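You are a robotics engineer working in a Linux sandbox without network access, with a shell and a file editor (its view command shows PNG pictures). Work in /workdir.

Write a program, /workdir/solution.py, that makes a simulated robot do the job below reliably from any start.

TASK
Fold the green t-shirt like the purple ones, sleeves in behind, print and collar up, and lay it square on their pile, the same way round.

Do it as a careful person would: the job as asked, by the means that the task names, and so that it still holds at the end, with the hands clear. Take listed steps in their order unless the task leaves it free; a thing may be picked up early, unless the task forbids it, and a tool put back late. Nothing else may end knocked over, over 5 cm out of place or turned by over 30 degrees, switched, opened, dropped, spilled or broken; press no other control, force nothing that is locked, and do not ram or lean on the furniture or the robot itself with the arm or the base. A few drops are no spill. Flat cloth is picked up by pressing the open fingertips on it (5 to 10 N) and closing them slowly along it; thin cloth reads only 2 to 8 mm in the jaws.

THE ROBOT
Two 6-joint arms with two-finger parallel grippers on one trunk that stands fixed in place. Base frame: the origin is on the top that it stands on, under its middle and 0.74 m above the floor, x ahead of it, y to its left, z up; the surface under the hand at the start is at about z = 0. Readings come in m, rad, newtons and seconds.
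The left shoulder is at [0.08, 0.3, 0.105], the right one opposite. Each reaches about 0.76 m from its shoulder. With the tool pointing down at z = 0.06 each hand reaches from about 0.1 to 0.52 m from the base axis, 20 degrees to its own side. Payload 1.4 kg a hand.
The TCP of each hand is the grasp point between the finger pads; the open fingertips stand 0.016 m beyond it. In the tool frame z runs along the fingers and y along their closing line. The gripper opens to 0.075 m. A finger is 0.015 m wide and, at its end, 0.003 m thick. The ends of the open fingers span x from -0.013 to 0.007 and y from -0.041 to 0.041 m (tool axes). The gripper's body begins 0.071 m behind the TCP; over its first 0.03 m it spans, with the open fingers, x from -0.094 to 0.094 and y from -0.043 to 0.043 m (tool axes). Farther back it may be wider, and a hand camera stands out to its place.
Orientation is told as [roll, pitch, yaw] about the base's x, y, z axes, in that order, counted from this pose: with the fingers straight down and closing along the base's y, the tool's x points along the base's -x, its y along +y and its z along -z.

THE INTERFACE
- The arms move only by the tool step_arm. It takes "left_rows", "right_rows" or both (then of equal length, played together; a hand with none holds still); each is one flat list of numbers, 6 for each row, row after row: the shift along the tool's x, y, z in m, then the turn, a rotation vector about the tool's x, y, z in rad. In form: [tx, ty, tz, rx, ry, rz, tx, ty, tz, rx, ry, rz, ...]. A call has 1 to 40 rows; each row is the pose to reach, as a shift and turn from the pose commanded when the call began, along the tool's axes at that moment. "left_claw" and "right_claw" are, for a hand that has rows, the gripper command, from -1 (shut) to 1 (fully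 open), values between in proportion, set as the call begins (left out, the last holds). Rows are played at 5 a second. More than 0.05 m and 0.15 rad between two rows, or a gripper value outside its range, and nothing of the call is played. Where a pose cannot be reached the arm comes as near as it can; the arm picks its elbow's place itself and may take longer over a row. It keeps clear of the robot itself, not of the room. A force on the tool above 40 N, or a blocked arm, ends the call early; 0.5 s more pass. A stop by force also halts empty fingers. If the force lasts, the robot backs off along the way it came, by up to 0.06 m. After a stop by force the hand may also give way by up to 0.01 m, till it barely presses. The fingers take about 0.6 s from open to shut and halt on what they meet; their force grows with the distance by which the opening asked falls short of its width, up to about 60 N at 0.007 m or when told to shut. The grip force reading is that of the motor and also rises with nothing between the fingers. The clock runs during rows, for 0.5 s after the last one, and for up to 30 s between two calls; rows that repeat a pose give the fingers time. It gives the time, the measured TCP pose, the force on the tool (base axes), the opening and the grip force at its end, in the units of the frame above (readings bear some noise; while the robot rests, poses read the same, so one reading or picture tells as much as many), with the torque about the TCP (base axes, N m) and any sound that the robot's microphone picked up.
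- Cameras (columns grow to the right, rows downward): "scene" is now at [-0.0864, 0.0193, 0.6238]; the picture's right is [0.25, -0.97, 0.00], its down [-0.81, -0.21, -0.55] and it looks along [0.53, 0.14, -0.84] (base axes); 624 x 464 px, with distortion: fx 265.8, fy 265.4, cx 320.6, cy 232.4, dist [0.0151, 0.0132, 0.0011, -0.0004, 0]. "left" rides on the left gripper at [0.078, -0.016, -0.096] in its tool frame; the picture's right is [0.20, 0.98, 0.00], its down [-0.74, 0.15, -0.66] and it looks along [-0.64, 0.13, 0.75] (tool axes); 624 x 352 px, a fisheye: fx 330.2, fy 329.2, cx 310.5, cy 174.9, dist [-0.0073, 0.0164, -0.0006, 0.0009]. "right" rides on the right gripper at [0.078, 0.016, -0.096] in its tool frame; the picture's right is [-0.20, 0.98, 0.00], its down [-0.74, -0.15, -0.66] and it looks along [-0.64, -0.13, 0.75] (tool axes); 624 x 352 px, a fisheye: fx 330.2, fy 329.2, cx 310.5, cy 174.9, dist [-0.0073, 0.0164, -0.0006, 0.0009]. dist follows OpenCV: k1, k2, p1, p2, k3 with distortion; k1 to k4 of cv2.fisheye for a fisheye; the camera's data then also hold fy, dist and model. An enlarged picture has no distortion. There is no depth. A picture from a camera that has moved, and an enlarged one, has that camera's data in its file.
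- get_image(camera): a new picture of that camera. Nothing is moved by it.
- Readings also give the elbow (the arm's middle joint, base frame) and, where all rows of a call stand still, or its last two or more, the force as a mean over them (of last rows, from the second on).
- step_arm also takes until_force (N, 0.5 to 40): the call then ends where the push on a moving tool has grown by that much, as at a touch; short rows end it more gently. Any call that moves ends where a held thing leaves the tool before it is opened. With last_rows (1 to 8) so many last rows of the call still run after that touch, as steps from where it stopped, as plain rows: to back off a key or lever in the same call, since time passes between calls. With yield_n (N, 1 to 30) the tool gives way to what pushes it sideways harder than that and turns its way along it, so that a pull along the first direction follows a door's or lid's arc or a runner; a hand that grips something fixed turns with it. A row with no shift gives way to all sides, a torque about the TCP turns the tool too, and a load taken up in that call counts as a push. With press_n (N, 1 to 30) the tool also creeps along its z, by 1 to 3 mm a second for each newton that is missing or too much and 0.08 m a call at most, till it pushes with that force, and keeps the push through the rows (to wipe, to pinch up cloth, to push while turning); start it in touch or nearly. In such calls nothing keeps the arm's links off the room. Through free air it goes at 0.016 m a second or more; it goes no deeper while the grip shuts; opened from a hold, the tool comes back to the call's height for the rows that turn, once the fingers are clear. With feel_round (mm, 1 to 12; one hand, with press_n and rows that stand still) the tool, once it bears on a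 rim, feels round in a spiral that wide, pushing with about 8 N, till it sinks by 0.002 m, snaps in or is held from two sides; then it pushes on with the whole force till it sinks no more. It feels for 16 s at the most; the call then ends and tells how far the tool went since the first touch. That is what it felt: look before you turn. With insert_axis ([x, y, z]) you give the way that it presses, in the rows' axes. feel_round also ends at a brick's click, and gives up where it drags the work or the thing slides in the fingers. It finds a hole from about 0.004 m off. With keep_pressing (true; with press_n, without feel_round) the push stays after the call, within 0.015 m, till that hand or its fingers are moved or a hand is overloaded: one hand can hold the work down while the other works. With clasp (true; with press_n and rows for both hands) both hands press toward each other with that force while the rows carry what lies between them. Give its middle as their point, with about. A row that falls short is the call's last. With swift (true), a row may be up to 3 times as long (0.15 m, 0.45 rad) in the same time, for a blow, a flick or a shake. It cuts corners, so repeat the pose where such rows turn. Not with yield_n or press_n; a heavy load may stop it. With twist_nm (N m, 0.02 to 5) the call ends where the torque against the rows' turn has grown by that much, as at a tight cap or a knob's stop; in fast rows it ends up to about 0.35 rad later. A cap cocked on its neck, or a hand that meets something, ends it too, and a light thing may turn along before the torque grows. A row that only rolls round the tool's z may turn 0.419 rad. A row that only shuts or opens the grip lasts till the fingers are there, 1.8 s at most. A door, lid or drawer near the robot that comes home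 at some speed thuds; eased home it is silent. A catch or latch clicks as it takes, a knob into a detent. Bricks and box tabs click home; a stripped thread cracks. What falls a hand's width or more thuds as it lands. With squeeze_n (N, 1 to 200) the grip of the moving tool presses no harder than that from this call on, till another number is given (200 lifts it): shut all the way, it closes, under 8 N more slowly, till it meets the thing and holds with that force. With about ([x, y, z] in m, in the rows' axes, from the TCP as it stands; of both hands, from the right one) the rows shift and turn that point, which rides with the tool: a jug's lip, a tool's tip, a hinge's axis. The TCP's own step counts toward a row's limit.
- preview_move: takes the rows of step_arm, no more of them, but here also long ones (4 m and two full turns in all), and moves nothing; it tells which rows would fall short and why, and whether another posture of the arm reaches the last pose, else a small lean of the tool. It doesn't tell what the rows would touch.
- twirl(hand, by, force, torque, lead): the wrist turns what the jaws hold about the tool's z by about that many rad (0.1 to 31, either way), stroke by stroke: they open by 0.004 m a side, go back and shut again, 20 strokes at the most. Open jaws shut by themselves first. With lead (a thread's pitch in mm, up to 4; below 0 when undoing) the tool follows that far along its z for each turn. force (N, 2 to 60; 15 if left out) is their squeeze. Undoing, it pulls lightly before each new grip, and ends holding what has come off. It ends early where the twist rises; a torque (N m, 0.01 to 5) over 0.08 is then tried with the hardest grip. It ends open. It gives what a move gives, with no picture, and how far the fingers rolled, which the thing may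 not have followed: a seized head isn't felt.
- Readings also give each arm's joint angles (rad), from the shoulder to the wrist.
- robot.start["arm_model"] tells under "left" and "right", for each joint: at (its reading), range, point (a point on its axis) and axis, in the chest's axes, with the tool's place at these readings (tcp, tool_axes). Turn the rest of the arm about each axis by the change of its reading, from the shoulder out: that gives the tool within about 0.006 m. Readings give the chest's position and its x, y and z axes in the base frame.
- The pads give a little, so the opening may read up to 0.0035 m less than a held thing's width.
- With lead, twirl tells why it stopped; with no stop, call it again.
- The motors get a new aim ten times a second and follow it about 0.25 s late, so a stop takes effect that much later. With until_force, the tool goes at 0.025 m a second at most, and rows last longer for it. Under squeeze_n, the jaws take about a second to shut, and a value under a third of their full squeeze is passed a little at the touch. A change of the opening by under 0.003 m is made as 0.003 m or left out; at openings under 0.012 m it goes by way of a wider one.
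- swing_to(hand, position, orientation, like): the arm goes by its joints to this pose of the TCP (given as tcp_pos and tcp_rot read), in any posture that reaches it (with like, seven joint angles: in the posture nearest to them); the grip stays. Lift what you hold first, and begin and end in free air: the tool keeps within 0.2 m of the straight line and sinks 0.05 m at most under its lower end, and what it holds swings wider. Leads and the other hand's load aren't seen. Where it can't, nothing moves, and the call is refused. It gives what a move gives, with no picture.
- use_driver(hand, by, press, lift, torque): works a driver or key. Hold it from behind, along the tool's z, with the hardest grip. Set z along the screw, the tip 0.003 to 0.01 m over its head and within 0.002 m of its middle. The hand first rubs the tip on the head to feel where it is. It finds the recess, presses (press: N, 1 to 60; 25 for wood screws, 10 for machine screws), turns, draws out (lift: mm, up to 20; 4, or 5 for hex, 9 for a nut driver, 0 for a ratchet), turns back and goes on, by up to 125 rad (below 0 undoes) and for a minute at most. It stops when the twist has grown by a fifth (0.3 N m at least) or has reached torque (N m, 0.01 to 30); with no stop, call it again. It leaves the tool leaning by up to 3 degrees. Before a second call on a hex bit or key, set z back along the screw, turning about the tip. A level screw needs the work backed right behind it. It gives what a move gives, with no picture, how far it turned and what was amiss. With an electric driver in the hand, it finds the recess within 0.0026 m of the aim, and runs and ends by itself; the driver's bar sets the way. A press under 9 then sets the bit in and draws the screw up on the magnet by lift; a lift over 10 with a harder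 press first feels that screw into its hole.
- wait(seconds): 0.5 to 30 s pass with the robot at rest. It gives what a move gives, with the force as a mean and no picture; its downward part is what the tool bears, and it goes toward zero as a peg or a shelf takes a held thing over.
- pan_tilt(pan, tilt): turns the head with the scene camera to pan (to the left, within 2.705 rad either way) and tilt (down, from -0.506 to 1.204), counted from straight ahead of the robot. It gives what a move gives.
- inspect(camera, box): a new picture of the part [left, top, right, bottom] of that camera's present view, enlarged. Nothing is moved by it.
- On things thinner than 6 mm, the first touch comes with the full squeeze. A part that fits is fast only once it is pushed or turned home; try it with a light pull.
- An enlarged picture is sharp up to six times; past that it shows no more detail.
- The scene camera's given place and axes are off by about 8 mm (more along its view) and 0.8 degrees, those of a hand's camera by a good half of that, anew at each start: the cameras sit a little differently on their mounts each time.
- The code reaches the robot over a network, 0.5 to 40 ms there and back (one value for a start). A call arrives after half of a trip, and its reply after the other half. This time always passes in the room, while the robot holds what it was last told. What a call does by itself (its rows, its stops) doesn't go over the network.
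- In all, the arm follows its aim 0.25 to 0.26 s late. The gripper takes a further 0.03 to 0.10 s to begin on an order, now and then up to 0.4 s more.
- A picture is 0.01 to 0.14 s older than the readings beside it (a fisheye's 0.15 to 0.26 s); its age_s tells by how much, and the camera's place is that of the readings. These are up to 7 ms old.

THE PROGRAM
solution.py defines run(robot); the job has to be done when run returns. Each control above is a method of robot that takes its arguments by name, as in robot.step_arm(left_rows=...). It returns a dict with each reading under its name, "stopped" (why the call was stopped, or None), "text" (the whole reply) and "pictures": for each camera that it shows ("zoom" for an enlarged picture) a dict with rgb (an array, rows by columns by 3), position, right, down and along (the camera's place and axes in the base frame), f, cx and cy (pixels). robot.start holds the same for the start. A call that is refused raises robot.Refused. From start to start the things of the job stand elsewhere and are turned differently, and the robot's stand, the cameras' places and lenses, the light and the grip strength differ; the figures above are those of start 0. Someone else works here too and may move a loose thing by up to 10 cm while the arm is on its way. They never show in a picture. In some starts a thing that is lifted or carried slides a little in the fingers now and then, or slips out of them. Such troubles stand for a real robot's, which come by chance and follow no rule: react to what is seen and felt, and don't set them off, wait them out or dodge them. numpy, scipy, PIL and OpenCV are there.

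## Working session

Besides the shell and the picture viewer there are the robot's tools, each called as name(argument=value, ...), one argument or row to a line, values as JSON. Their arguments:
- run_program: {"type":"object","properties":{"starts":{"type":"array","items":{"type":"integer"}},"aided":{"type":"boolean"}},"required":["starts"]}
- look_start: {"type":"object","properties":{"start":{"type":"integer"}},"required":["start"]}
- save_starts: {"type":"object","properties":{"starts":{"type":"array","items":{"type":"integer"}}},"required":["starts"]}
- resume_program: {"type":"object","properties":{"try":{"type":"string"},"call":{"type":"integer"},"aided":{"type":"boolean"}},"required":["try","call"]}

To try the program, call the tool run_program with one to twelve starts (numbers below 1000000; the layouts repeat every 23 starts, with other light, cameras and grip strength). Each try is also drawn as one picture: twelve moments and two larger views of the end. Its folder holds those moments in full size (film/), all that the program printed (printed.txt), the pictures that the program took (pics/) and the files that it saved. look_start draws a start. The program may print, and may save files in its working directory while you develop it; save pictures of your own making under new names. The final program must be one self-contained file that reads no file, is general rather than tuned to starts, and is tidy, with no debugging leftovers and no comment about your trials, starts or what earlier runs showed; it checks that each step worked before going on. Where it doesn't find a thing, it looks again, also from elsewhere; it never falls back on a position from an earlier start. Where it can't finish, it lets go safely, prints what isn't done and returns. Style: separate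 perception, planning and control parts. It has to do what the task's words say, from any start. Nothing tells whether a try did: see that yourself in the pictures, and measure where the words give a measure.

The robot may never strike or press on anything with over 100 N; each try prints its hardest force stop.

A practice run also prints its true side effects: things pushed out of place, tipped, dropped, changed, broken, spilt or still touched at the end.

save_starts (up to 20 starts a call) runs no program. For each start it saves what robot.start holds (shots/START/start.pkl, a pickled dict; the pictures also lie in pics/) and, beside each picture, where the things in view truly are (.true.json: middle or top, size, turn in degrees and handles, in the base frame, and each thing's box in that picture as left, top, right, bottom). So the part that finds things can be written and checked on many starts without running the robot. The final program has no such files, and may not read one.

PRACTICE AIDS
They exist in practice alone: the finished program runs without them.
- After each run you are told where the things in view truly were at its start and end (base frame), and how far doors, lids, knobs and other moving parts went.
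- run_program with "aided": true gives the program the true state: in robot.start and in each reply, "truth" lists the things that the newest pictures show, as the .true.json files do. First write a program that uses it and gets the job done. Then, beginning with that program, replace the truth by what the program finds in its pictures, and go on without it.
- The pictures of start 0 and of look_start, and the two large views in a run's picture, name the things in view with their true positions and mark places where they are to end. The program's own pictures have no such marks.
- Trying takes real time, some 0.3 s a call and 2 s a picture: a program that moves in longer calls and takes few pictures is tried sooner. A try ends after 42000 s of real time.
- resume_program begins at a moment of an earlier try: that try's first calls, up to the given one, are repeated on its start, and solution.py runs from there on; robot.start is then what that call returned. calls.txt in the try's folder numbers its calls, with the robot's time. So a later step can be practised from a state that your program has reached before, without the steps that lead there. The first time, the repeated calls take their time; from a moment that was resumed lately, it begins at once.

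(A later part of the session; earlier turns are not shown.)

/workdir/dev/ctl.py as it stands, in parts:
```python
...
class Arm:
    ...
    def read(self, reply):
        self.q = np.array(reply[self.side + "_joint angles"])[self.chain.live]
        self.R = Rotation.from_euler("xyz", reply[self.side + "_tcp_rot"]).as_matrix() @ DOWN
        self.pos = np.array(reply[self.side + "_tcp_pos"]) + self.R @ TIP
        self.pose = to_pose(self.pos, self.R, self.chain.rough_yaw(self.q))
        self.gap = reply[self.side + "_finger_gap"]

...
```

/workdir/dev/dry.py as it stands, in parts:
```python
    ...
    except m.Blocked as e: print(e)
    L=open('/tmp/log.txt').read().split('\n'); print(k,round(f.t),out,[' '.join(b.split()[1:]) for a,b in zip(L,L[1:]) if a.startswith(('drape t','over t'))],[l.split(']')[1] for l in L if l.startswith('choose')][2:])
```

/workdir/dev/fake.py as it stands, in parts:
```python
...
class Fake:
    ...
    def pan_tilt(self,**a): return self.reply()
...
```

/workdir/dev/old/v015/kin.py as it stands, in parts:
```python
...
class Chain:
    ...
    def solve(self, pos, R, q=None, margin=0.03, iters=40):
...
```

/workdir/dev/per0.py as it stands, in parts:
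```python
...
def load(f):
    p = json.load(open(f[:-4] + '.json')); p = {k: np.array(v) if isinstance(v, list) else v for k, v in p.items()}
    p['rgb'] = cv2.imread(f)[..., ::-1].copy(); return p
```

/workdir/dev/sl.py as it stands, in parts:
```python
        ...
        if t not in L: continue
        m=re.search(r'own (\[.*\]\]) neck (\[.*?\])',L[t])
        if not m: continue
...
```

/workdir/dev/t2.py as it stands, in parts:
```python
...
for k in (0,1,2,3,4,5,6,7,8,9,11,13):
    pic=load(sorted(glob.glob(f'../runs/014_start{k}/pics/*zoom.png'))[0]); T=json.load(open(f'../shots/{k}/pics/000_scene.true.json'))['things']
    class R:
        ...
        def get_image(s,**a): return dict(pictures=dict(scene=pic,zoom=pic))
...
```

View /workdir/pics/m.png

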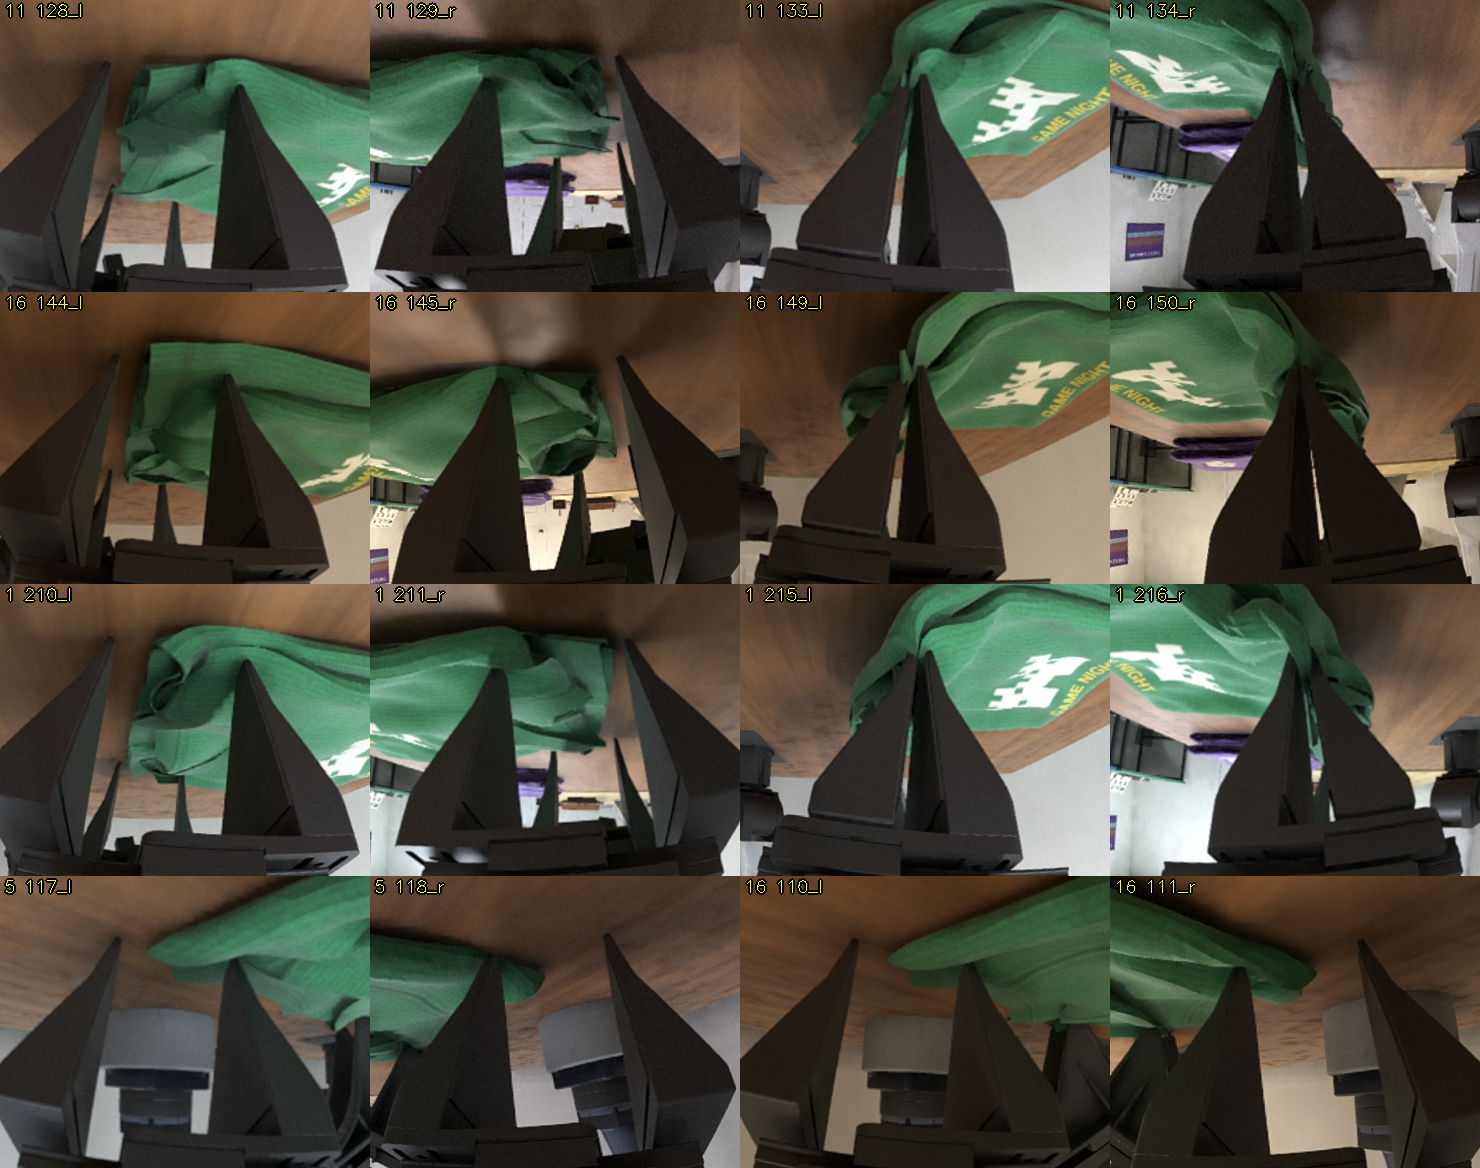

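```bash
mkdir -p /workdir/dev/old/v021 && cd /workdir/dev && cp kin.py ctl.py per.py job.py e14.py dry.py old/v021/ && mkdir -p src && cat > src/1_geometry.py <<'E'
"""Fold the green t-shirt like the purple ones and lay it square on their pile.

The shirt lies face down. Its sleeves and sides are folded in, its collar half is peeled over onto its hem half,
the packet is turned on the table to face like the pile, and both hands lift it by its open end and drape it there.
"""
import math
import re

import cv2
import numpy as np
from scipy.optimize import least_squares
from scipy.spatial import cKDTree
from scipy.spatial.transform import Rotation
LOG = open("log.txt", "w", buffering=1)  #D
def log(*a): print(*a, file=LOG)  #D
def mm(x): return np.round(np.asarray(x) * 1000).astype(int).tolist()  #D

# ---------------------------------------------------------------------------------------------------- geometry

SIDES = ("left", "right")
SIGN = {"left": 1, "right": -1}
RIGHT_ANGLE = math.pi / 2
UP = np.array([0.0, 0.0, 1.0])
DOWN = np.diag([-1.0, 1.0, -1.0])  # the tool's axes with the fingers straight down
TIP = np.array([-0.003, 0.0, 0.016])  # the fingertips in the tool frame
rad = math.radians


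class Trouble(Exception):
    """A move or a look went wrong; the step may be tried again."""


class NotDone(Exception):
    """A step can't be finished."""


def unit(angle):
    return np.array([math.cos(angle), math.sin(angle), 0.0])


def azimuth(vector):
    return math.atan2(vector[1], vector[0])


def wrap(angle):
    return (angle + math.pi) % (2 * math.pi) - math.pi


def rot(vector):
    return cv2.Rodrigues(np.asarray(vector, float))[0]


def rotvec(R):
    return Rotation.from_matrix(R).as_rotvec()


def pose(point, yaw, tilt=0.0, toward=0.0):
    """A hand's pose: the fingertips' place, the yaw, and how far the fingers lean toward x and y."""
    return np.r_[point, yaw, tilt * unit(toward)[:2]]


def shifted(p, by):
    return np.r_[p[:3] + by, p[3:]]


def tool_axes(p):
    return rot([p[5], -p[4], 0]) @ rot(p[3] * UP) @ DOWN


def to_pose(point, R, near_yaw):
    p = pose(point, near_yaw, math.acos(np.clip(-R[2, 2], -1, 1)), azimuth(R[:, 2]))
    p[3] -= azimuth(tool_axes(p).T @ R[:, 0])
    return p


class Frame:
    """A place on the table: u runs away from the collar, v to the left of that."""

    def __init__(self, origin, yaw):
        self.o, self.yaw = np.r_[origin[:2], 0.0], yaw
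        self.u, self.v = unit(yaw), unit(yaw + RIGHT_ANGLE)

    def at(self, u, v, z=0.0):
        return self.o + u * self.u + v * self.v + z * UP

    def moved(self, u, v):
        return Frame(self.at(u, v), self.yaw)

    def local(self, points):
        d = np.asarray(points, float)[..., :2] - self.o[:2]
        return np.stack([d @ self.u[:2], d @ self.v[:2]], -1)


class Chain:
    """The kinematics of one arm, up to the fingertips."""
    LEAST_ELBOW = 0.5

    def __init__(self, model, chest):
        self.live = [i for i, a in enumerate(model["axis"]) if np.linalg.norm(a) > 0.5]
        self.at, self.range, self.axis, self.point = (
            np.array([model[key][i] for i in self.live], float) for key in ("at", "range", "axis", "point"))
        self.axis /= np.linalg.norm(self.axis, axis=1)[:, None]
        self.point += chest
        self.tool = Rotation.from_matrix(np.array(model["tool_axes"]).T).as_matrix()
        self.tip = np.array(model["tcp"]) + chest + self.tool @ TIP

    def forward(self, q):
        """The fingertips' place, the tool's axes, and how each joint shifts and turns them."""
        R, t = np.eye(3), np.zeros(3)
        axes, points = [], []
        for a, p, d in zip(self.axis, self.point, q - self.at):
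            axes.append(R @ a)
            points.append(R @ p + t)
            turn = rot(a * d)
            t = t + R @ (p - turn @ p)
            R = R @ turn
        tip = R @ self.tip + t
        return tip, R @ self.tool, np.cross(axes, tip - np.array(points)), np.array(axes)

    def tcp(self, q):
        p, R = self.forward(q)[:2]
        return p - R @ TIP, R

    def bearing(self, point):
        return azimuth(point[:3] - self.point[0])

    def radius(self, point):
        return np.linalg.norm(point[:2] - self.point[0, :2])

    def rough_yaw(self, q):
        return q[[0, 5]] @ self.axis[[0, 5], 2]

    def nearest(self, goal, q=None):
        """Joint angles for a pose, its place before its turn, and the distance and angle by which they miss it."""
        if q is None:
            q = self.at.copy()
            q[[0, 5]] = np.diff([0, self.bearing(goal), goal[3]]) * self.axis[[0, 5], 2]
        lo, hi = self.range[:, 0] + 0.06, self.range[:, 1] - 0.06
        lo[2] = self.LEAST_ELBOW
        q, wanted = np.clip(q, lo, hi), tool_axes(goal)
        for _ in range(60):
            p, R, shifts, turns = self.forward(q)
            off, turned = goal[:3] - p, rotvec(wanted @ R.T)
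            J = np.vstack([shifts.T, 0.02 * turns.T])
            while True:
                dq = np.linalg.solve(J.T @ J + 2e-5 * np.eye(6), J.T @ np.r_[off, 0.02 * turned])
                stuck = ((q <= lo) & (dq < 0)) | ((q >= hi) & (dq > 0))
                if not stuck.any():
                    break
                J[:, stuck] = 0
            step = np.abs(dq).max()
            if step < 3e-4:
                break
            q = np.clip(q + dq * min(1, 0.3 / step), lo, hi)
        return q, np.linalg.norm(off), np.linalg.norm(turned)


E
cat > src/2_perception.py <<'E'
# -------------------------------------------------------------------------------------------------- perception

# Half the outline of the flat shirt as (u, v), from the middle of its neck round to the hem's corner.
HALF_SHIRT = np.array([(0.0, 0.0), (-0.003, 0.03), (-0.016, 0.057), (-0.004, 0.075), (0.031, 0.165), (0.099, 0.279),
                       (0.112, 0.281), (0.204, 0.223), (0.188, 0.1825), (0.484, 0.1825)])
SHIRT_LENGTH, SHIRT_HALF = HALF_SHIRT[-1]
FOLD_LINE = 0.104  # from the shirt's middle to where a side is folded over
CLOTH = 0.003  # the height of flat cloth
PILE_TOP = 0.042


def project(pic, points):
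    d = points - np.asarray(pic["position"])
    depth = np.maximum(d @ pic["along"], 1e-3)
    x, y = d @ pic["right"] / depth, d @ pic["down"] / depth
    if pic.get("model") == "fisheye":
        r = np.hypot(x, y) + 1e-9
        t = np.arctan(r)
        s = t * (1 + sum(k * t ** (2 * i + 2) for i, k in enumerate(pic["dist"]))) / r
        x, y = x * s, y * s
    elif pic.get("dist") is not None:
        k1, k2, p1, p2, k3 = pic["dist"]
        r2 = np.minimum(x * x + y * y, 4.0)
        s = 1 + k1 * r2 + k2 * r2 ** 2 + k3 * r2 ** 3
        x, y = x * s + 2 * p1 * x * y + p2 * (r2 + 2 * x * x), y * s + p1 * (r2 + 2 * y * y) + 2 * p2 * x * y
    return np.stack([pic["cx"] + pic["f"] * x, pic["cy"] + pic.get("fy", pic["f"]) * y], -1)


def morph(mask, operation, size):
    return cv2.morphologyEx(mask.astype(np.uint8), operation, np.ones((size, size), np.uint8)) > 0


def largest(mask):
    """The contour of a mask's largest piece."""
    found = cv2.findContours(mask.astype(np.uint8), cv2.RETR_EXTERNAL, cv2.CHAIN_APPROX_NONE)[0]
    contour = max(found, key=cv2.contourArea, default=[])
    if len(contour) < 40:
        raise Trouble("the cloth is not in view")
    return contour


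class TopView:
    """A picture laid out on a level plane, as seen from above."""

    def __init__(self, pic, area, z=CLOTH, cell=0.0015):
        self.cell = cell
        self.xy = np.stack(np.meshgrid(*(np.arange(*ends, cell) for ends in area), indexing="ij"), -1)
        px = project(pic, np.dstack([self.xy, np.full(self.xy.shape[:2], z)])).astype(np.float32)
        rgb = cv2.GaussianBlur(np.asarray(pic["rgb"], np.float32), (0, 0), 0.7)
        self.rgb = cv2.remap(rgb, px[..., 0], px[..., 1], cv2.INTER_LINEAR)
        r, g, b = np.moveaxis(self.rgb, -1, 0) / (self.rgb.sum(axis=2) + 15)
        self.masks = {"green": morph((g - r > 0.07) & (g - b > 0.03), cv2.MORPH_OPEN, 3),
                      "purple": morph((b - g > 0.075) & (r - g > 0.01), cv2.MORPH_OPEN, 3)}
        self.green = self.xy[self.masks["green"]]

    def outline(self, mask):
        columns, rows = largest(mask)[:, 0].T
        return self.xy[rows, columns]

    def garment(self, colour):
        """Masks of the largest piece of a colour together with its print, and of the print alone."""
        mask = self.masks[colour]
        hull = cv2.fillConvexPoly(np.zeros(mask.shape, np.uint8), cv2.convexHull(largest(mask)), 1) > 0
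        pale = self.rgb.min(axis=2)
        ground = np.median(pale[mask & hull])
        white = hull & (pale > ground + max(45, 0.55 * (np.percentile(pale[hull], 99) - ground)))
        white = morph(white & ~mask, cv2.MORPH_OPEN, 5)
        return hull & (mask | morph(white, cv2.MORPH_DILATE, 49)), white

    def tip(self, toward, around, radius):
        """The point, a little inside the green cloth near a place, that lies farthest toward an azimuth."""
        depth = cv2.distanceTransform(self.masks["green"].astype(np.uint8), cv2.DIST_L2, 5) * self.cell
        points = self.xy[(depth > 0.004) & (np.linalg.norm(self.xy - around[:2], axis=2) < radius)]
        if len(points) < 50:
            return None
        reach = points @ unit(toward)[:2]
        tip = points[reach > reach.max() - 0.002].mean(axis=0)
        return np.r_[tip, 0.0] if np.linalg.norm(tip - around[:2]) < radius - 0.005 else None


class Shape(Frame):
    """An outline together with the frame in which it is measured."""

    def __init__(self, outline, frame):
        super().__init__(frame.o, frame.yaw)
        self.outline, self.uv = outline, frame.local(outline)

    def side(self, u, sign):
        """How far the outline reaches to the left (sign 1) or right (-1) at u."""
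        return self.reach(sign * self.uv[:, 1], self.uv[:, 0] - u)

    def end(self, v, sign):
        """How far the outline reaches along u (sign 1) or against it (-1) at v."""
        return self.reach(sign * self.uv[:, 0], self.uv[:, 1] - v)

    def middle(self, u):
        return (self.side(u, 1) - self.side(u, -1)) / 2

    @staticmethod
    def reach(along, across):
        near = np.abs(across) < 0.005
        if not near.any():
            raise Trouble("the shirt has not the shape that it should have")
        return along[near].max()


class Box(Shape):
    """A folded shirt: the rectangle that fits it, with u toward the end that its print lies nearest to."""

    def __init__(self, outline, logo):
        centre, size, angle = cv2.minAreaRect((outline * 1000).astype(np.float32))
        quarters = round((azimuth(logo * 1000 - centre) - rad(angle)) / RIGHT_ANGLE)
        guess = np.r_[np.r_[centre, np.roll(size, quarters)] / 1000, rad(angle) + quarters * RIGHT_ANGLE]

        def beyond(x):
            return (np.abs(Frame(x, x[4]).local(outline)) - x[2:4] / 2).max(axis=1)

        x = least_squares(beyond, guess, loss="soft_l1", f_scale=0.003).x
        super().__init__(outline, Frame(x, wrap(x[4])))
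        self.length, self.width = self.size = x[2:4]
        self.sticks_out, self.logo = beyond(x).max(), self.local(logo)

    def corners(self):
        return np.array([self.at(*self.size * (a, b) / 2) for a in (-1, 1) for b in (-1, 1)])


def shirt_outline(folded=(), step=0.002):
    """Points along the flat shirt's outline, with the sleeves of some sides folded in."""
    tucked = np.vstack([HALF_SHIRT[:4], (0.008, FOLD_LINE), (0.25, FOLD_LINE + 0.01), HALF_SHIRT[-1]])
    left, right = (tucked if s in folded else HALF_SHIRT for s in SIDES)
    polygon = np.vstack([left, right[:0:-1] * [1, -1]])
    return np.vstack([np.linspace(a, b, max(1, int(np.linalg.norm(b - a) / step)), endpoint=False)
                      for a, b in zip(polygon, np.roll(polygon, -1, 0))])


def fit_shirt(outline, folded=()):
    """The flat shirt's frame and scale, and the share of an outline's points that fit them."""
    tree = cKDTree(shirt_outline(folded))
    model, seen = tree.data @ [1, 1j], outline[::2] @ [1, 1j]
    fits = []
    for yaw in np.arange(8) * math.pi / 4:
        a = np.exp(1j * yaw)
        b = seen.mean() - a * model.mean()
        for k in range(60):
            local = (seen - b) / a
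            dist, index = tree.query(np.c_[local.real, local.imag])
            w = 1 / (1 + (dist / max(0.004, 0.05 * 0.85 ** k)) ** 2) ** 2
            m0, s0 = np.average(model[index], weights=w), np.average(seen, weights=w)
            a = np.sum(w * (seen - s0) * np.conj(model[index] - m0)) / np.sum(w * abs(model[index] - m0) ** 2)
            if k < 20 or folded:
                a /= abs(a)
            b = s0 - a * m0
        fits.append((Frame(np.array([b.real, b.imag]), float(np.angle(a))), abs(a), np.mean(dist < 0.006)))
    return max(fits, key=lambda fit: fit[2])


def fit_strip(outline, rough, reach):
    """The shirt with its sleeves folded in: its frame starts at the neck and runs midway between its sides."""
    shape = Shape(outline, rough)
    us = np.arange(0.035, reach, 0.02) - shape.end(0, -1)
    slope, offset = np.polyfit(us, [shape.middle(u) for u in us], 1)
    axis = Frame(rough.at(0, offset), rough.yaw + math.atan(slope))
    u, v = axis.local(outline).T
    peak_u, peak_v = HALF_SHIRT[2]
    peaks = [u[np.abs(v - sign * peak_v) < 0.03].min() for sign in (1, -1)]
    return Shape(outline, axis.moved(np.mean(peaks) - peak_u, 0))


class HeadCamera:
    """The scene camera, with the error of its mount worked out from the shirt's shape and what the hands find."""
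    TABLE = ((-0.05, 0.8), (-0.85, 0.85))
    MOUNT_SPREAD = np.array([0.008, 0.008, 0.012, 0.012, 0.012, 0.012])

    def __init__(self, robot, pan):
        self.robot = robot
        robot.pan_tilt(pan=pan, tilt=1.0)
        self.whole = robot.get_image(camera="scene")["pictures"]["scene"]
        self.centre = np.asarray(self.whole["position"], float)
        self.error, self.shirt_rays, self.touches = np.zeros(6), None, []
        view = TopView(self.whole, self.TABLE, cell=0.003)
        cloth = np.vstack([view.outline(mask) for mask in view.masks.values()])
        self.area = np.c_[cloth.min(axis=0) - 0.1, cloth.max(axis=0) + 0.1]

    def picture(self):
        """An enlarged picture of the work area, with the camera's data corrected."""
        px = project(self.whole, np.array([[x, y, 0] for x in self.area[0] for y in self.area[1]]))
        px = np.clip(px, 0, np.array(self.whole["rgb"].shape[1::-1]) - 1)
        reply = self.robot.inspect(camera="scene", box=[int(v) for v in np.r_[px.min(axis=0), px.max(axis=0)]])
        looked(reply)  #D
        pic = reply["pictures"]["zoom"]
        axes = {k: rot(self.error[3:]) @ pic[k] for k in ("right", "down", "along")}
        return dict(pic, position=pic["position"] + self.error[:3], **axes)

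    def view(self, z=CLOTH):
        return TopView(self.picture(), self.area, z)

    def footprint(self, colour, low, high):
        """The outline of a garment whose sides stand between two heights, and the middle of its print, if it shows."""
        pic = self.picture()
        lower, upper = (TopView(pic, self.area, z) for z in (low, high))
        mask, white = upper.garment(colour)
        logo = np.median(upper.xy[white], axis=0) if white.sum() * upper.cell ** 2 > 0.0008 else None
        return lower.outline(lower.garment(colour)[0] & mask), logo

    def box(self, colour, low, high):
        outline, logo = self.footprint(colour, low, high)
        if logo is None:
            raise Trouble(f"the {colour} shirt's print doesn't show")
        box = Box(outline, logo)
        log("BOX", colour, mm(box.o[:2]), "yaw %.1f" % math.degrees(box.yaw), mm(box.size), "out", mm(box.sticks_out), "logo", mm(box.logo))  #D
        return box

    def rays(self, points):
        points = np.atleast_2d(points)[:, :2]
        return (np.c_[points, np.full(len(points), CLOTH)] - self.centre - self.error[:3]) @ rot(self.error[3:])

    def land(self, rays, error):
        centre, rays = self.centre + error[:3], rays @ rot(error[3:]).T
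        return (centre + rays * ((CLOTH - centre[2]) / rays[:, 2:]))[:, :2]

    def learn_shirt(self, outline, frame, scale):
        tree, points = cKDTree(shirt_outline(step=0.0003)), outline[::8]
        self.shirt_rays = self.rays(points[tree.query(frame.local(points) / scale)[0] < 0.008]), frame, tree
        self.refit()

    def learn_point(self, seen, found, spread):
        self.touches.append((self.rays(seen), found[:2], spread))
        self.refit()

    def refit(self):
        rays, frame, tree = self.shirt_rays

        def misfit(x):
            shape = tree.query(Frame(x[6:], x[8]).local(self.land(rays, x[:6])))[0] / 0.005
            touches = [(self.land(ray, x[:6])[0] - point) / spread for ray, point, spread in self.touches]
            return np.concatenate([x[:6] / self.MOUNT_SPREAD, shape] + touches)

        x = least_squares(misfit, np.r_[np.zeros(6), frame.o[:2], frame.yaw], max_nfev=30).x
        self.error = x[:6]


class HandCamera:
    """A hand's camera, with the error of its mount worked out from where it shows the fingertips."""

    def __init__(self, robot, arm):
        self.robot, self.arm, self.offsets = robot, arm, []

    def view(self, height):
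        """The cloth round the fingertips, on the plane at a height above them."""
        arm = self.arm
        pic = dict(self.robot.get_image(camera=arm.side)["pictures"][arm.side])
        offset = self.mount_offset(pic)
        if offset is not None:
            self.offsets.append(offset)
        if self.offsets:
            pic["position"] = pic["position"] + arm.R @ np.median(self.offsets, axis=0)
        area = np.c_[arm.pos[:2] - 0.09, arm.pos[:2] + 0.09]
        return TopView(pic, area, arm.pos[2] - 0.01 * abs(arm.R[2, 0]) + height, cell=0.001)

    def mount_offset(self, pic):
        arm = self.arm
        tips = arm.pos + np.array([[0.01, sign * (arm.gap / 2 + 0.0015), 0.0] for sign in (-1, 1)]) @ arm.R.T
        expected = project(pic, tips)
        value = cv2.GaussianBlur(np.asarray(pic["rgb"], np.float32).max(axis=2), (0, 0), 1.0)
        found = []
        for x, y in expected.astype(int):
            patch = value[y - 35:y + 45, x - 32:x + 32]
            if patch.shape != (80, 64):
                return None
            dark = patch < 0.5 * (np.percentile(patch, 3) + np.median(patch[:25]))
            labels = cv2.connectedComponents(dark.astype(np.uint8))[1]
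            rows, columns = np.nonzero(labels == np.bincount(labels[-1], minlength=2)[1:].argmax() + 1)
            if len(rows) == 0 or rows.min() == 0:
                return None
            found.append([x - 32 + columns[rows <= rows.min() + 3].mean(), y - 35 + rows.min()])
        miss = np.array(found) - expected
        if np.linalg.norm(miss[0] - miss[1]) > 10:
            return None
        dx, dy = miss.mean(axis=0) * np.linalg.norm(tips.mean(axis=0) - pic["position"]) / pic["f"]
        return -arm.R.T @ (dx * np.asarray(pic["right"]) + dy * np.asarray(pic["down"]))


E
cat per0.py | head -12; cat > x2.py <<'E'
import os,glob,re,json
from per0 import load
os.chdir('/tmp'); exec(open('/workdir/dev/src/1_geometry.py').read()+open('/workdir/dev/src/2_perception.py').read())
for d in sorted(glob.glob('/workdir/runs/02[01]_*')):
    fs=sorted(glob.glob(d+'/pics/*zoom.png')); L=[l for l in open(d+'/log.txt') if l.startswith('LOOK')]; out=[]
    for f,l in zip(fs,L):
        t=l.split()[1]
        if t not in('folded','turned','placed','pile'): continue
        e=HeadCamera.__new__(HeadCamera); e.area=np.array([(0,.72),(-.3,.65)]); e.picture=lambda:load(f)
        try: B=e.box(*{'placed':('green',.046,.058),'pile':('purple',.013,.035)}.get(t,('green',.004,.016)))
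        except Trouble as x: out.append(t+' none'); continue
        n=B.local(eval(re.search(r'neck (\[.*?\])',l)[1]))
        out.append('%s y%d %s logo %s'%(t[:2],math.degrees(B.yaw),mm(B.size),mm(B.logo))+(' n-l %s'%mm(n-B.logo) if t!='pile' else ''))
    if len(out)>1: print(d[-11:].replace('start',''),*out,sep='|')
E
python3 x2.py | sed 's/, / /g'
```

```text
import cv2, numpy as np, pickle, json
def project(pic, P):
    d = P - pic['position']
    x, y, z = d @ pic['right'], d @ pic['down'], d @ pic['along']
    z = np.maximum(z, 1e-3)
    x, y = x / z, y / z
    if pic.get('model') == 'radial':
        k1, k2, p1, p2, k3 = pic['dist']; r2 = x * x + y * y
        s = 1 + k1 * r2 + k2 * r2 ** 2 + k3 * r2 ** 3
        x, y = x * s + 2 * p1 * x * y + p2 * (r2 + 2 * x * x), y * s + p1 * (r2 + 2 * y * y) + 2 * p2 * x * y
    elif pic.get('model') == 'fisheye':
        r = np.hypot(x, y) + 1e-9; t = np.arctan(r); k = pic['dist']
/020_1|pi y5 [233 207] logo [56 -2]|fo y-176 [216 237] logo [36 9] n-l [-150 -3]|tu y0 [228 230] logo [42 5] n-l [-146 4]
020_11|pi y6 [233 204] logo [53 -3]|fo y-175 [220 216] logo [35 12] n-l [-143 -10]|tu y-4 [226 204] logo [33 -4] n-l [-155 8]|pl y4 [239 219] logo [25 1] n-l [-149 -7]
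/020_3|pi y-9 [230 206] logo [53 -2]|fo y171 [215 242] logo [27 8] n-l [-146 7]|tu y-8 [223 225] logo [32 -5] n-l [-135 0]|pl y0 [245 254] logo [25 -2] n-l [-136 12]
/020_6|pi y-5 [231 204] logo [52 1]|fo y163 [217 243] logo [34 -14] n-l [-147 0]|tu y-3 [228 233] logo [41 -9] n-l [-152 -3]|pl y5 [237 255] logo [41 18] n-l [-150 3]
/020_9|pi y-4 [227 204] logo [55 -4]|fo y174 [215 208] logo [33 -2] n-l [-141 -25]|tu y8 [230 202] logo [44 -12] n-l [-151 4]|pl y-6 [301 199] logo [114 -33] n-l [-208 -6]
/021_0|pi y-2 [224 197] logo [53 -1]|fo y177 [222 212] logo [45 -2] n-l [-122 0]|tu y-10 [233 206] logo [59 2] n-l [-134 -2]|placed none
/021_1|pi y6 [233 207] logo [56 -4]|fo y-175 [220 204] logo [40 5] n-l [-140 -9]|tu y-2 [236 202] logo [53 -5] n-l [-153 -2]|pl y9 [223 219] logo [52 4] n-l [-160 -7]
021_11|pi y6 [233 204] logo [53 -3]|fo y-176 [220 201] logo [33 -7] n-l [-129 15]|tu y-6 [230 197] logo [51 0] n-l [-163 3]|pl y6 [226 206] logo [43 4] n-l [-164 -7]
021_13|pi y-2 [238 208] logo [53 2]|fo y174 [223 241] logo [40 -21] n-l [-134 14]|tu y-5 [238 234] logo [54 -18] n-l [-168 22]|pl y3 [221 240] logo [37 -1] n-l [-159 0]
021_16|pi y-11 [229 206] logo [51 1]|fo y168 [219 203] logo [40 -7] n-l [-120 -6]|tu y-2 [234 201] logo [58 -6] n-l [-147 8]|placed none
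/021_2|pi y-3 [229 203] logo [51 2]|fo y173 [219 213] logo [40 -12] n-l [-117 -2]|tu y-6 [234 211] logo [58 -12] n-l [-137 5]
/021_3|pi y-9 [230 206] logo [53 -2]|fo y169 [238 222] logo [43 6] n-l [-119 3]|tu y-7 [233 216] logo [64 -2] n-l [-132 -5]|placed none
/021_6|pi y-5 [231 204] logo [52 1]|fo y170 [219 218] logo [37 -13] n-l [-105 7]|tu y-1 [238 212] logo [67 -10] n-l [-132 6]|placed none
```

```bash
cd /workdir/dev; ls; ls src; wc -l src/* kin.py ctl.py per.py job.py e14.py; cat src/1_geometry.py
```

```text
cchk.py
cdata.pkl
cdata.py
cfit.npy
cfit.py
cfit2.py
coll.py
ctl.py
dry.py
e10.py
e11.py
e12.py
e13.py
e14.py
e8.py
e9.py
exp2.py
expl.py
fake.py
job.py
kin.py
kin0.py
mm.py
mont.py
old
paths.py
per.py
per0.py
reach.py
sl.py
src
st.py
sum.sh
t1.py
t2.py
tv.py
wm.py
x1.py
x2.py
1_geometry.py
2_perception.py
  157 src/1_geometry.py
  282 src/2_perception.py
  103 kin.py
  109 ctl.py
  202 per.py
  301 job.py
   21 e14.py
 1175 total
"""Fold the green t-shirt like the purple ones and lay it square on their pile.

The shirt lies face down. Its sleeves and sides are folded in, its collar half is peeled over onto its hem half,
the packet is turned on the table to face like the pile, and both hands lift it by its open end and drape it there.
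"""
import math
import re

import cv2
import numpy as np
from scipy.optimize import least_squares
from scipy.spatial import cKDTree
from scipy.spatial.transform import Rotation
LOG = open("log.txt", "w", buffering=1)  #D
def log(*a): print(*a, file=LOG)  #D
def mm(x): return np.round(np.asarray(x) * 1000).astype(int).tolist()  #D

# ---------------------------------------------------------------------------------------------------- geometry

SIDES = ("left", "right")
SIGN = {"left": 1, "right": -1}
RIGHT_ANGLE = math.pi / 2
UP = np.array([0.0, 0.0, 1.0])
DOWN = np.diag([-1.0, 1.0, -1.0])  # the tool's axes with the fingers straight down
TIP = np.array([-0.003, 0.0, 0.016])  # the fingertips in the tool frame
rad = math.radians


class Trouble(Exception):
    """A move or a look went wrong; the step may be tried again."""


class NotDone(Exception):
    """A step can't be finished."""


def unit(angle):
    return np.array([math.cos(angle), math.sin(angle), 0.0])


def azimuth(vector):
    return math.atan2(vector[1], vector[0])


def wrap(angle):
    return (angle + math.pi) % (2 * math.pi) - math.pi


def rot(vector):
    return cv2.Rodrigues(np.asarray(vector, float))[0]


def rotvec(R):
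    return Rotation.from_matrix(R).as_rotvec()


def pose(point, yaw, tilt=0.0, toward=0.0):
    """A hand's pose: the fingertips' place, the yaw, and how far the fingers lean toward x and y."""
    return np.r_[point, yaw, tilt * unit(toward)[:2]]


def shifted(p, by):
    return np.r_[p[:3] + by, p[3:]]


def tool_axes(p):
    return rot([p[5], -p[4], 0]) @ rot(p[3] * UP) @ DOWN


def to_pose(point, R, near_yaw):
    p = pose(point, near_yaw, math.acos(np.clip(-R[2, 2], -1, 1)), azimuth(R[:, 2]))
    p[3] -= azimuth(tool_axes(p).T @ R[:, 0])
    return p


class Frame:
    """A place on the table: u runs away from the collar, v to the left of that."""

    def __init__(self, origin, yaw):
        self.o, self.yaw = np.r_[origin[:2], 0.0], yaw
        self.u, self.v = unit(yaw), unit(yaw + RIGHT_ANGLE)

    def at(self, u, v, z=0.0):
        return self.o + u * self.u + v * self.v + z * UP

    def moved(self, u, v):
        return Frame(self.at(u, v), self.yaw)

    def local(self, points):
        d = np.asarray(points, float)[..., :2] - self.o[:2]
        return np.stack([d @ self.u[:2], d @ self.v[:2]], -1)


class Chain:
    """The kinematics of one arm, up to the fingertips."""
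    LEAST_ELBOW = 0.5

    def __init__(self, model, chest):
        self.live = [i for i, a in enumerate(model["axis"]) if np.linalg.norm(a) > 0.5]
        self.at, self.range, self.axis, self.point = (
            np.array([model[key][i] for i in self.live], float) for key in ("at", "range", "axis", "point"))
        self.axis /= np.linalg.norm(self.axis, axis=1)[:, None]
        self.point += chest
        self.tool = Rotation.from_matrix(np.array(model["tool_axes"]).T).as_matrix()
        self.tip = np.array(model["tcp"]) + chest + self.tool @ TIP

    def forward(self, q):
        """The fingertips' place, the tool's axes, and how each joint shifts and turns them."""
        R, t = np.eye(3), np.zeros(3)
        axes, points = [], []
        for a, p, d in zip(self.axis, self.point, q - self.at):
            axes.append(R @ a)
            points.append(R @ p + t)
            turn = rot(a * d)
            t = t + R @ (p - turn @ p)
            R = R @ turn
        tip = R @ self.tip + t
        return tip, R @ self.tool, np.cross(axes, tip - np.array(points)), np.array(axes)

    def tcp(self, q):
        p, R = self.forward(q)[:2]
        return p - R @ TIP, R

    def bearing(self, point):
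        return azimuth(point[:3] - self.point[0])

    def radius(self, point):
        return np.linalg.norm(point[:2] - self.point[0, :2])

    def rough_yaw(self, q):
        return q[[0, 5]] @ self.axis[[0, 5], 2]

    def nearest(self, goal, q=None):
        """Joint angles for a pose, its place before its turn, and the distance and angle by which they miss it."""
        if q is None:
            q = self.at.copy()
            q[[0, 5]] = np.diff([0, self.bearing(goal), goal[3]]) * self.axis[[0, 5], 2]
        lo, hi = self.range[:, 0] + 0.06, self.range[:, 1] - 0.06
        lo[2] = self.LEAST_ELBOW
        q, wanted = np.clip(q, lo, hi), tool_axes(goal)
        for _ in range(60):
            p, R, shifts, turns = self.forward(q)
            off, turned = goal[:3] - p, rotvec(wanted @ R.T)
            J = np.vstack([shifts.T, 0.02 * turns.T])
            while True:
                dq = np.linalg.solve(J.T @ J + 2e-5 * np.eye(6), J.T @ np.r_[off, 0.02 * turned])
                stuck = ((q <= lo) & (dq < 0)) | ((q >= hi) & (dq > 0))
                if not stuck.any():
                    break
                J[:, stuck] = 0
            step = np.abs(dq).max()
            if step < 3e-4:
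                break
            q = np.clip(q + dq * min(1, 0.3 / step), lo, hi)
        return q, np.linalg.norm(off), np.linalg.norm(turned)
```

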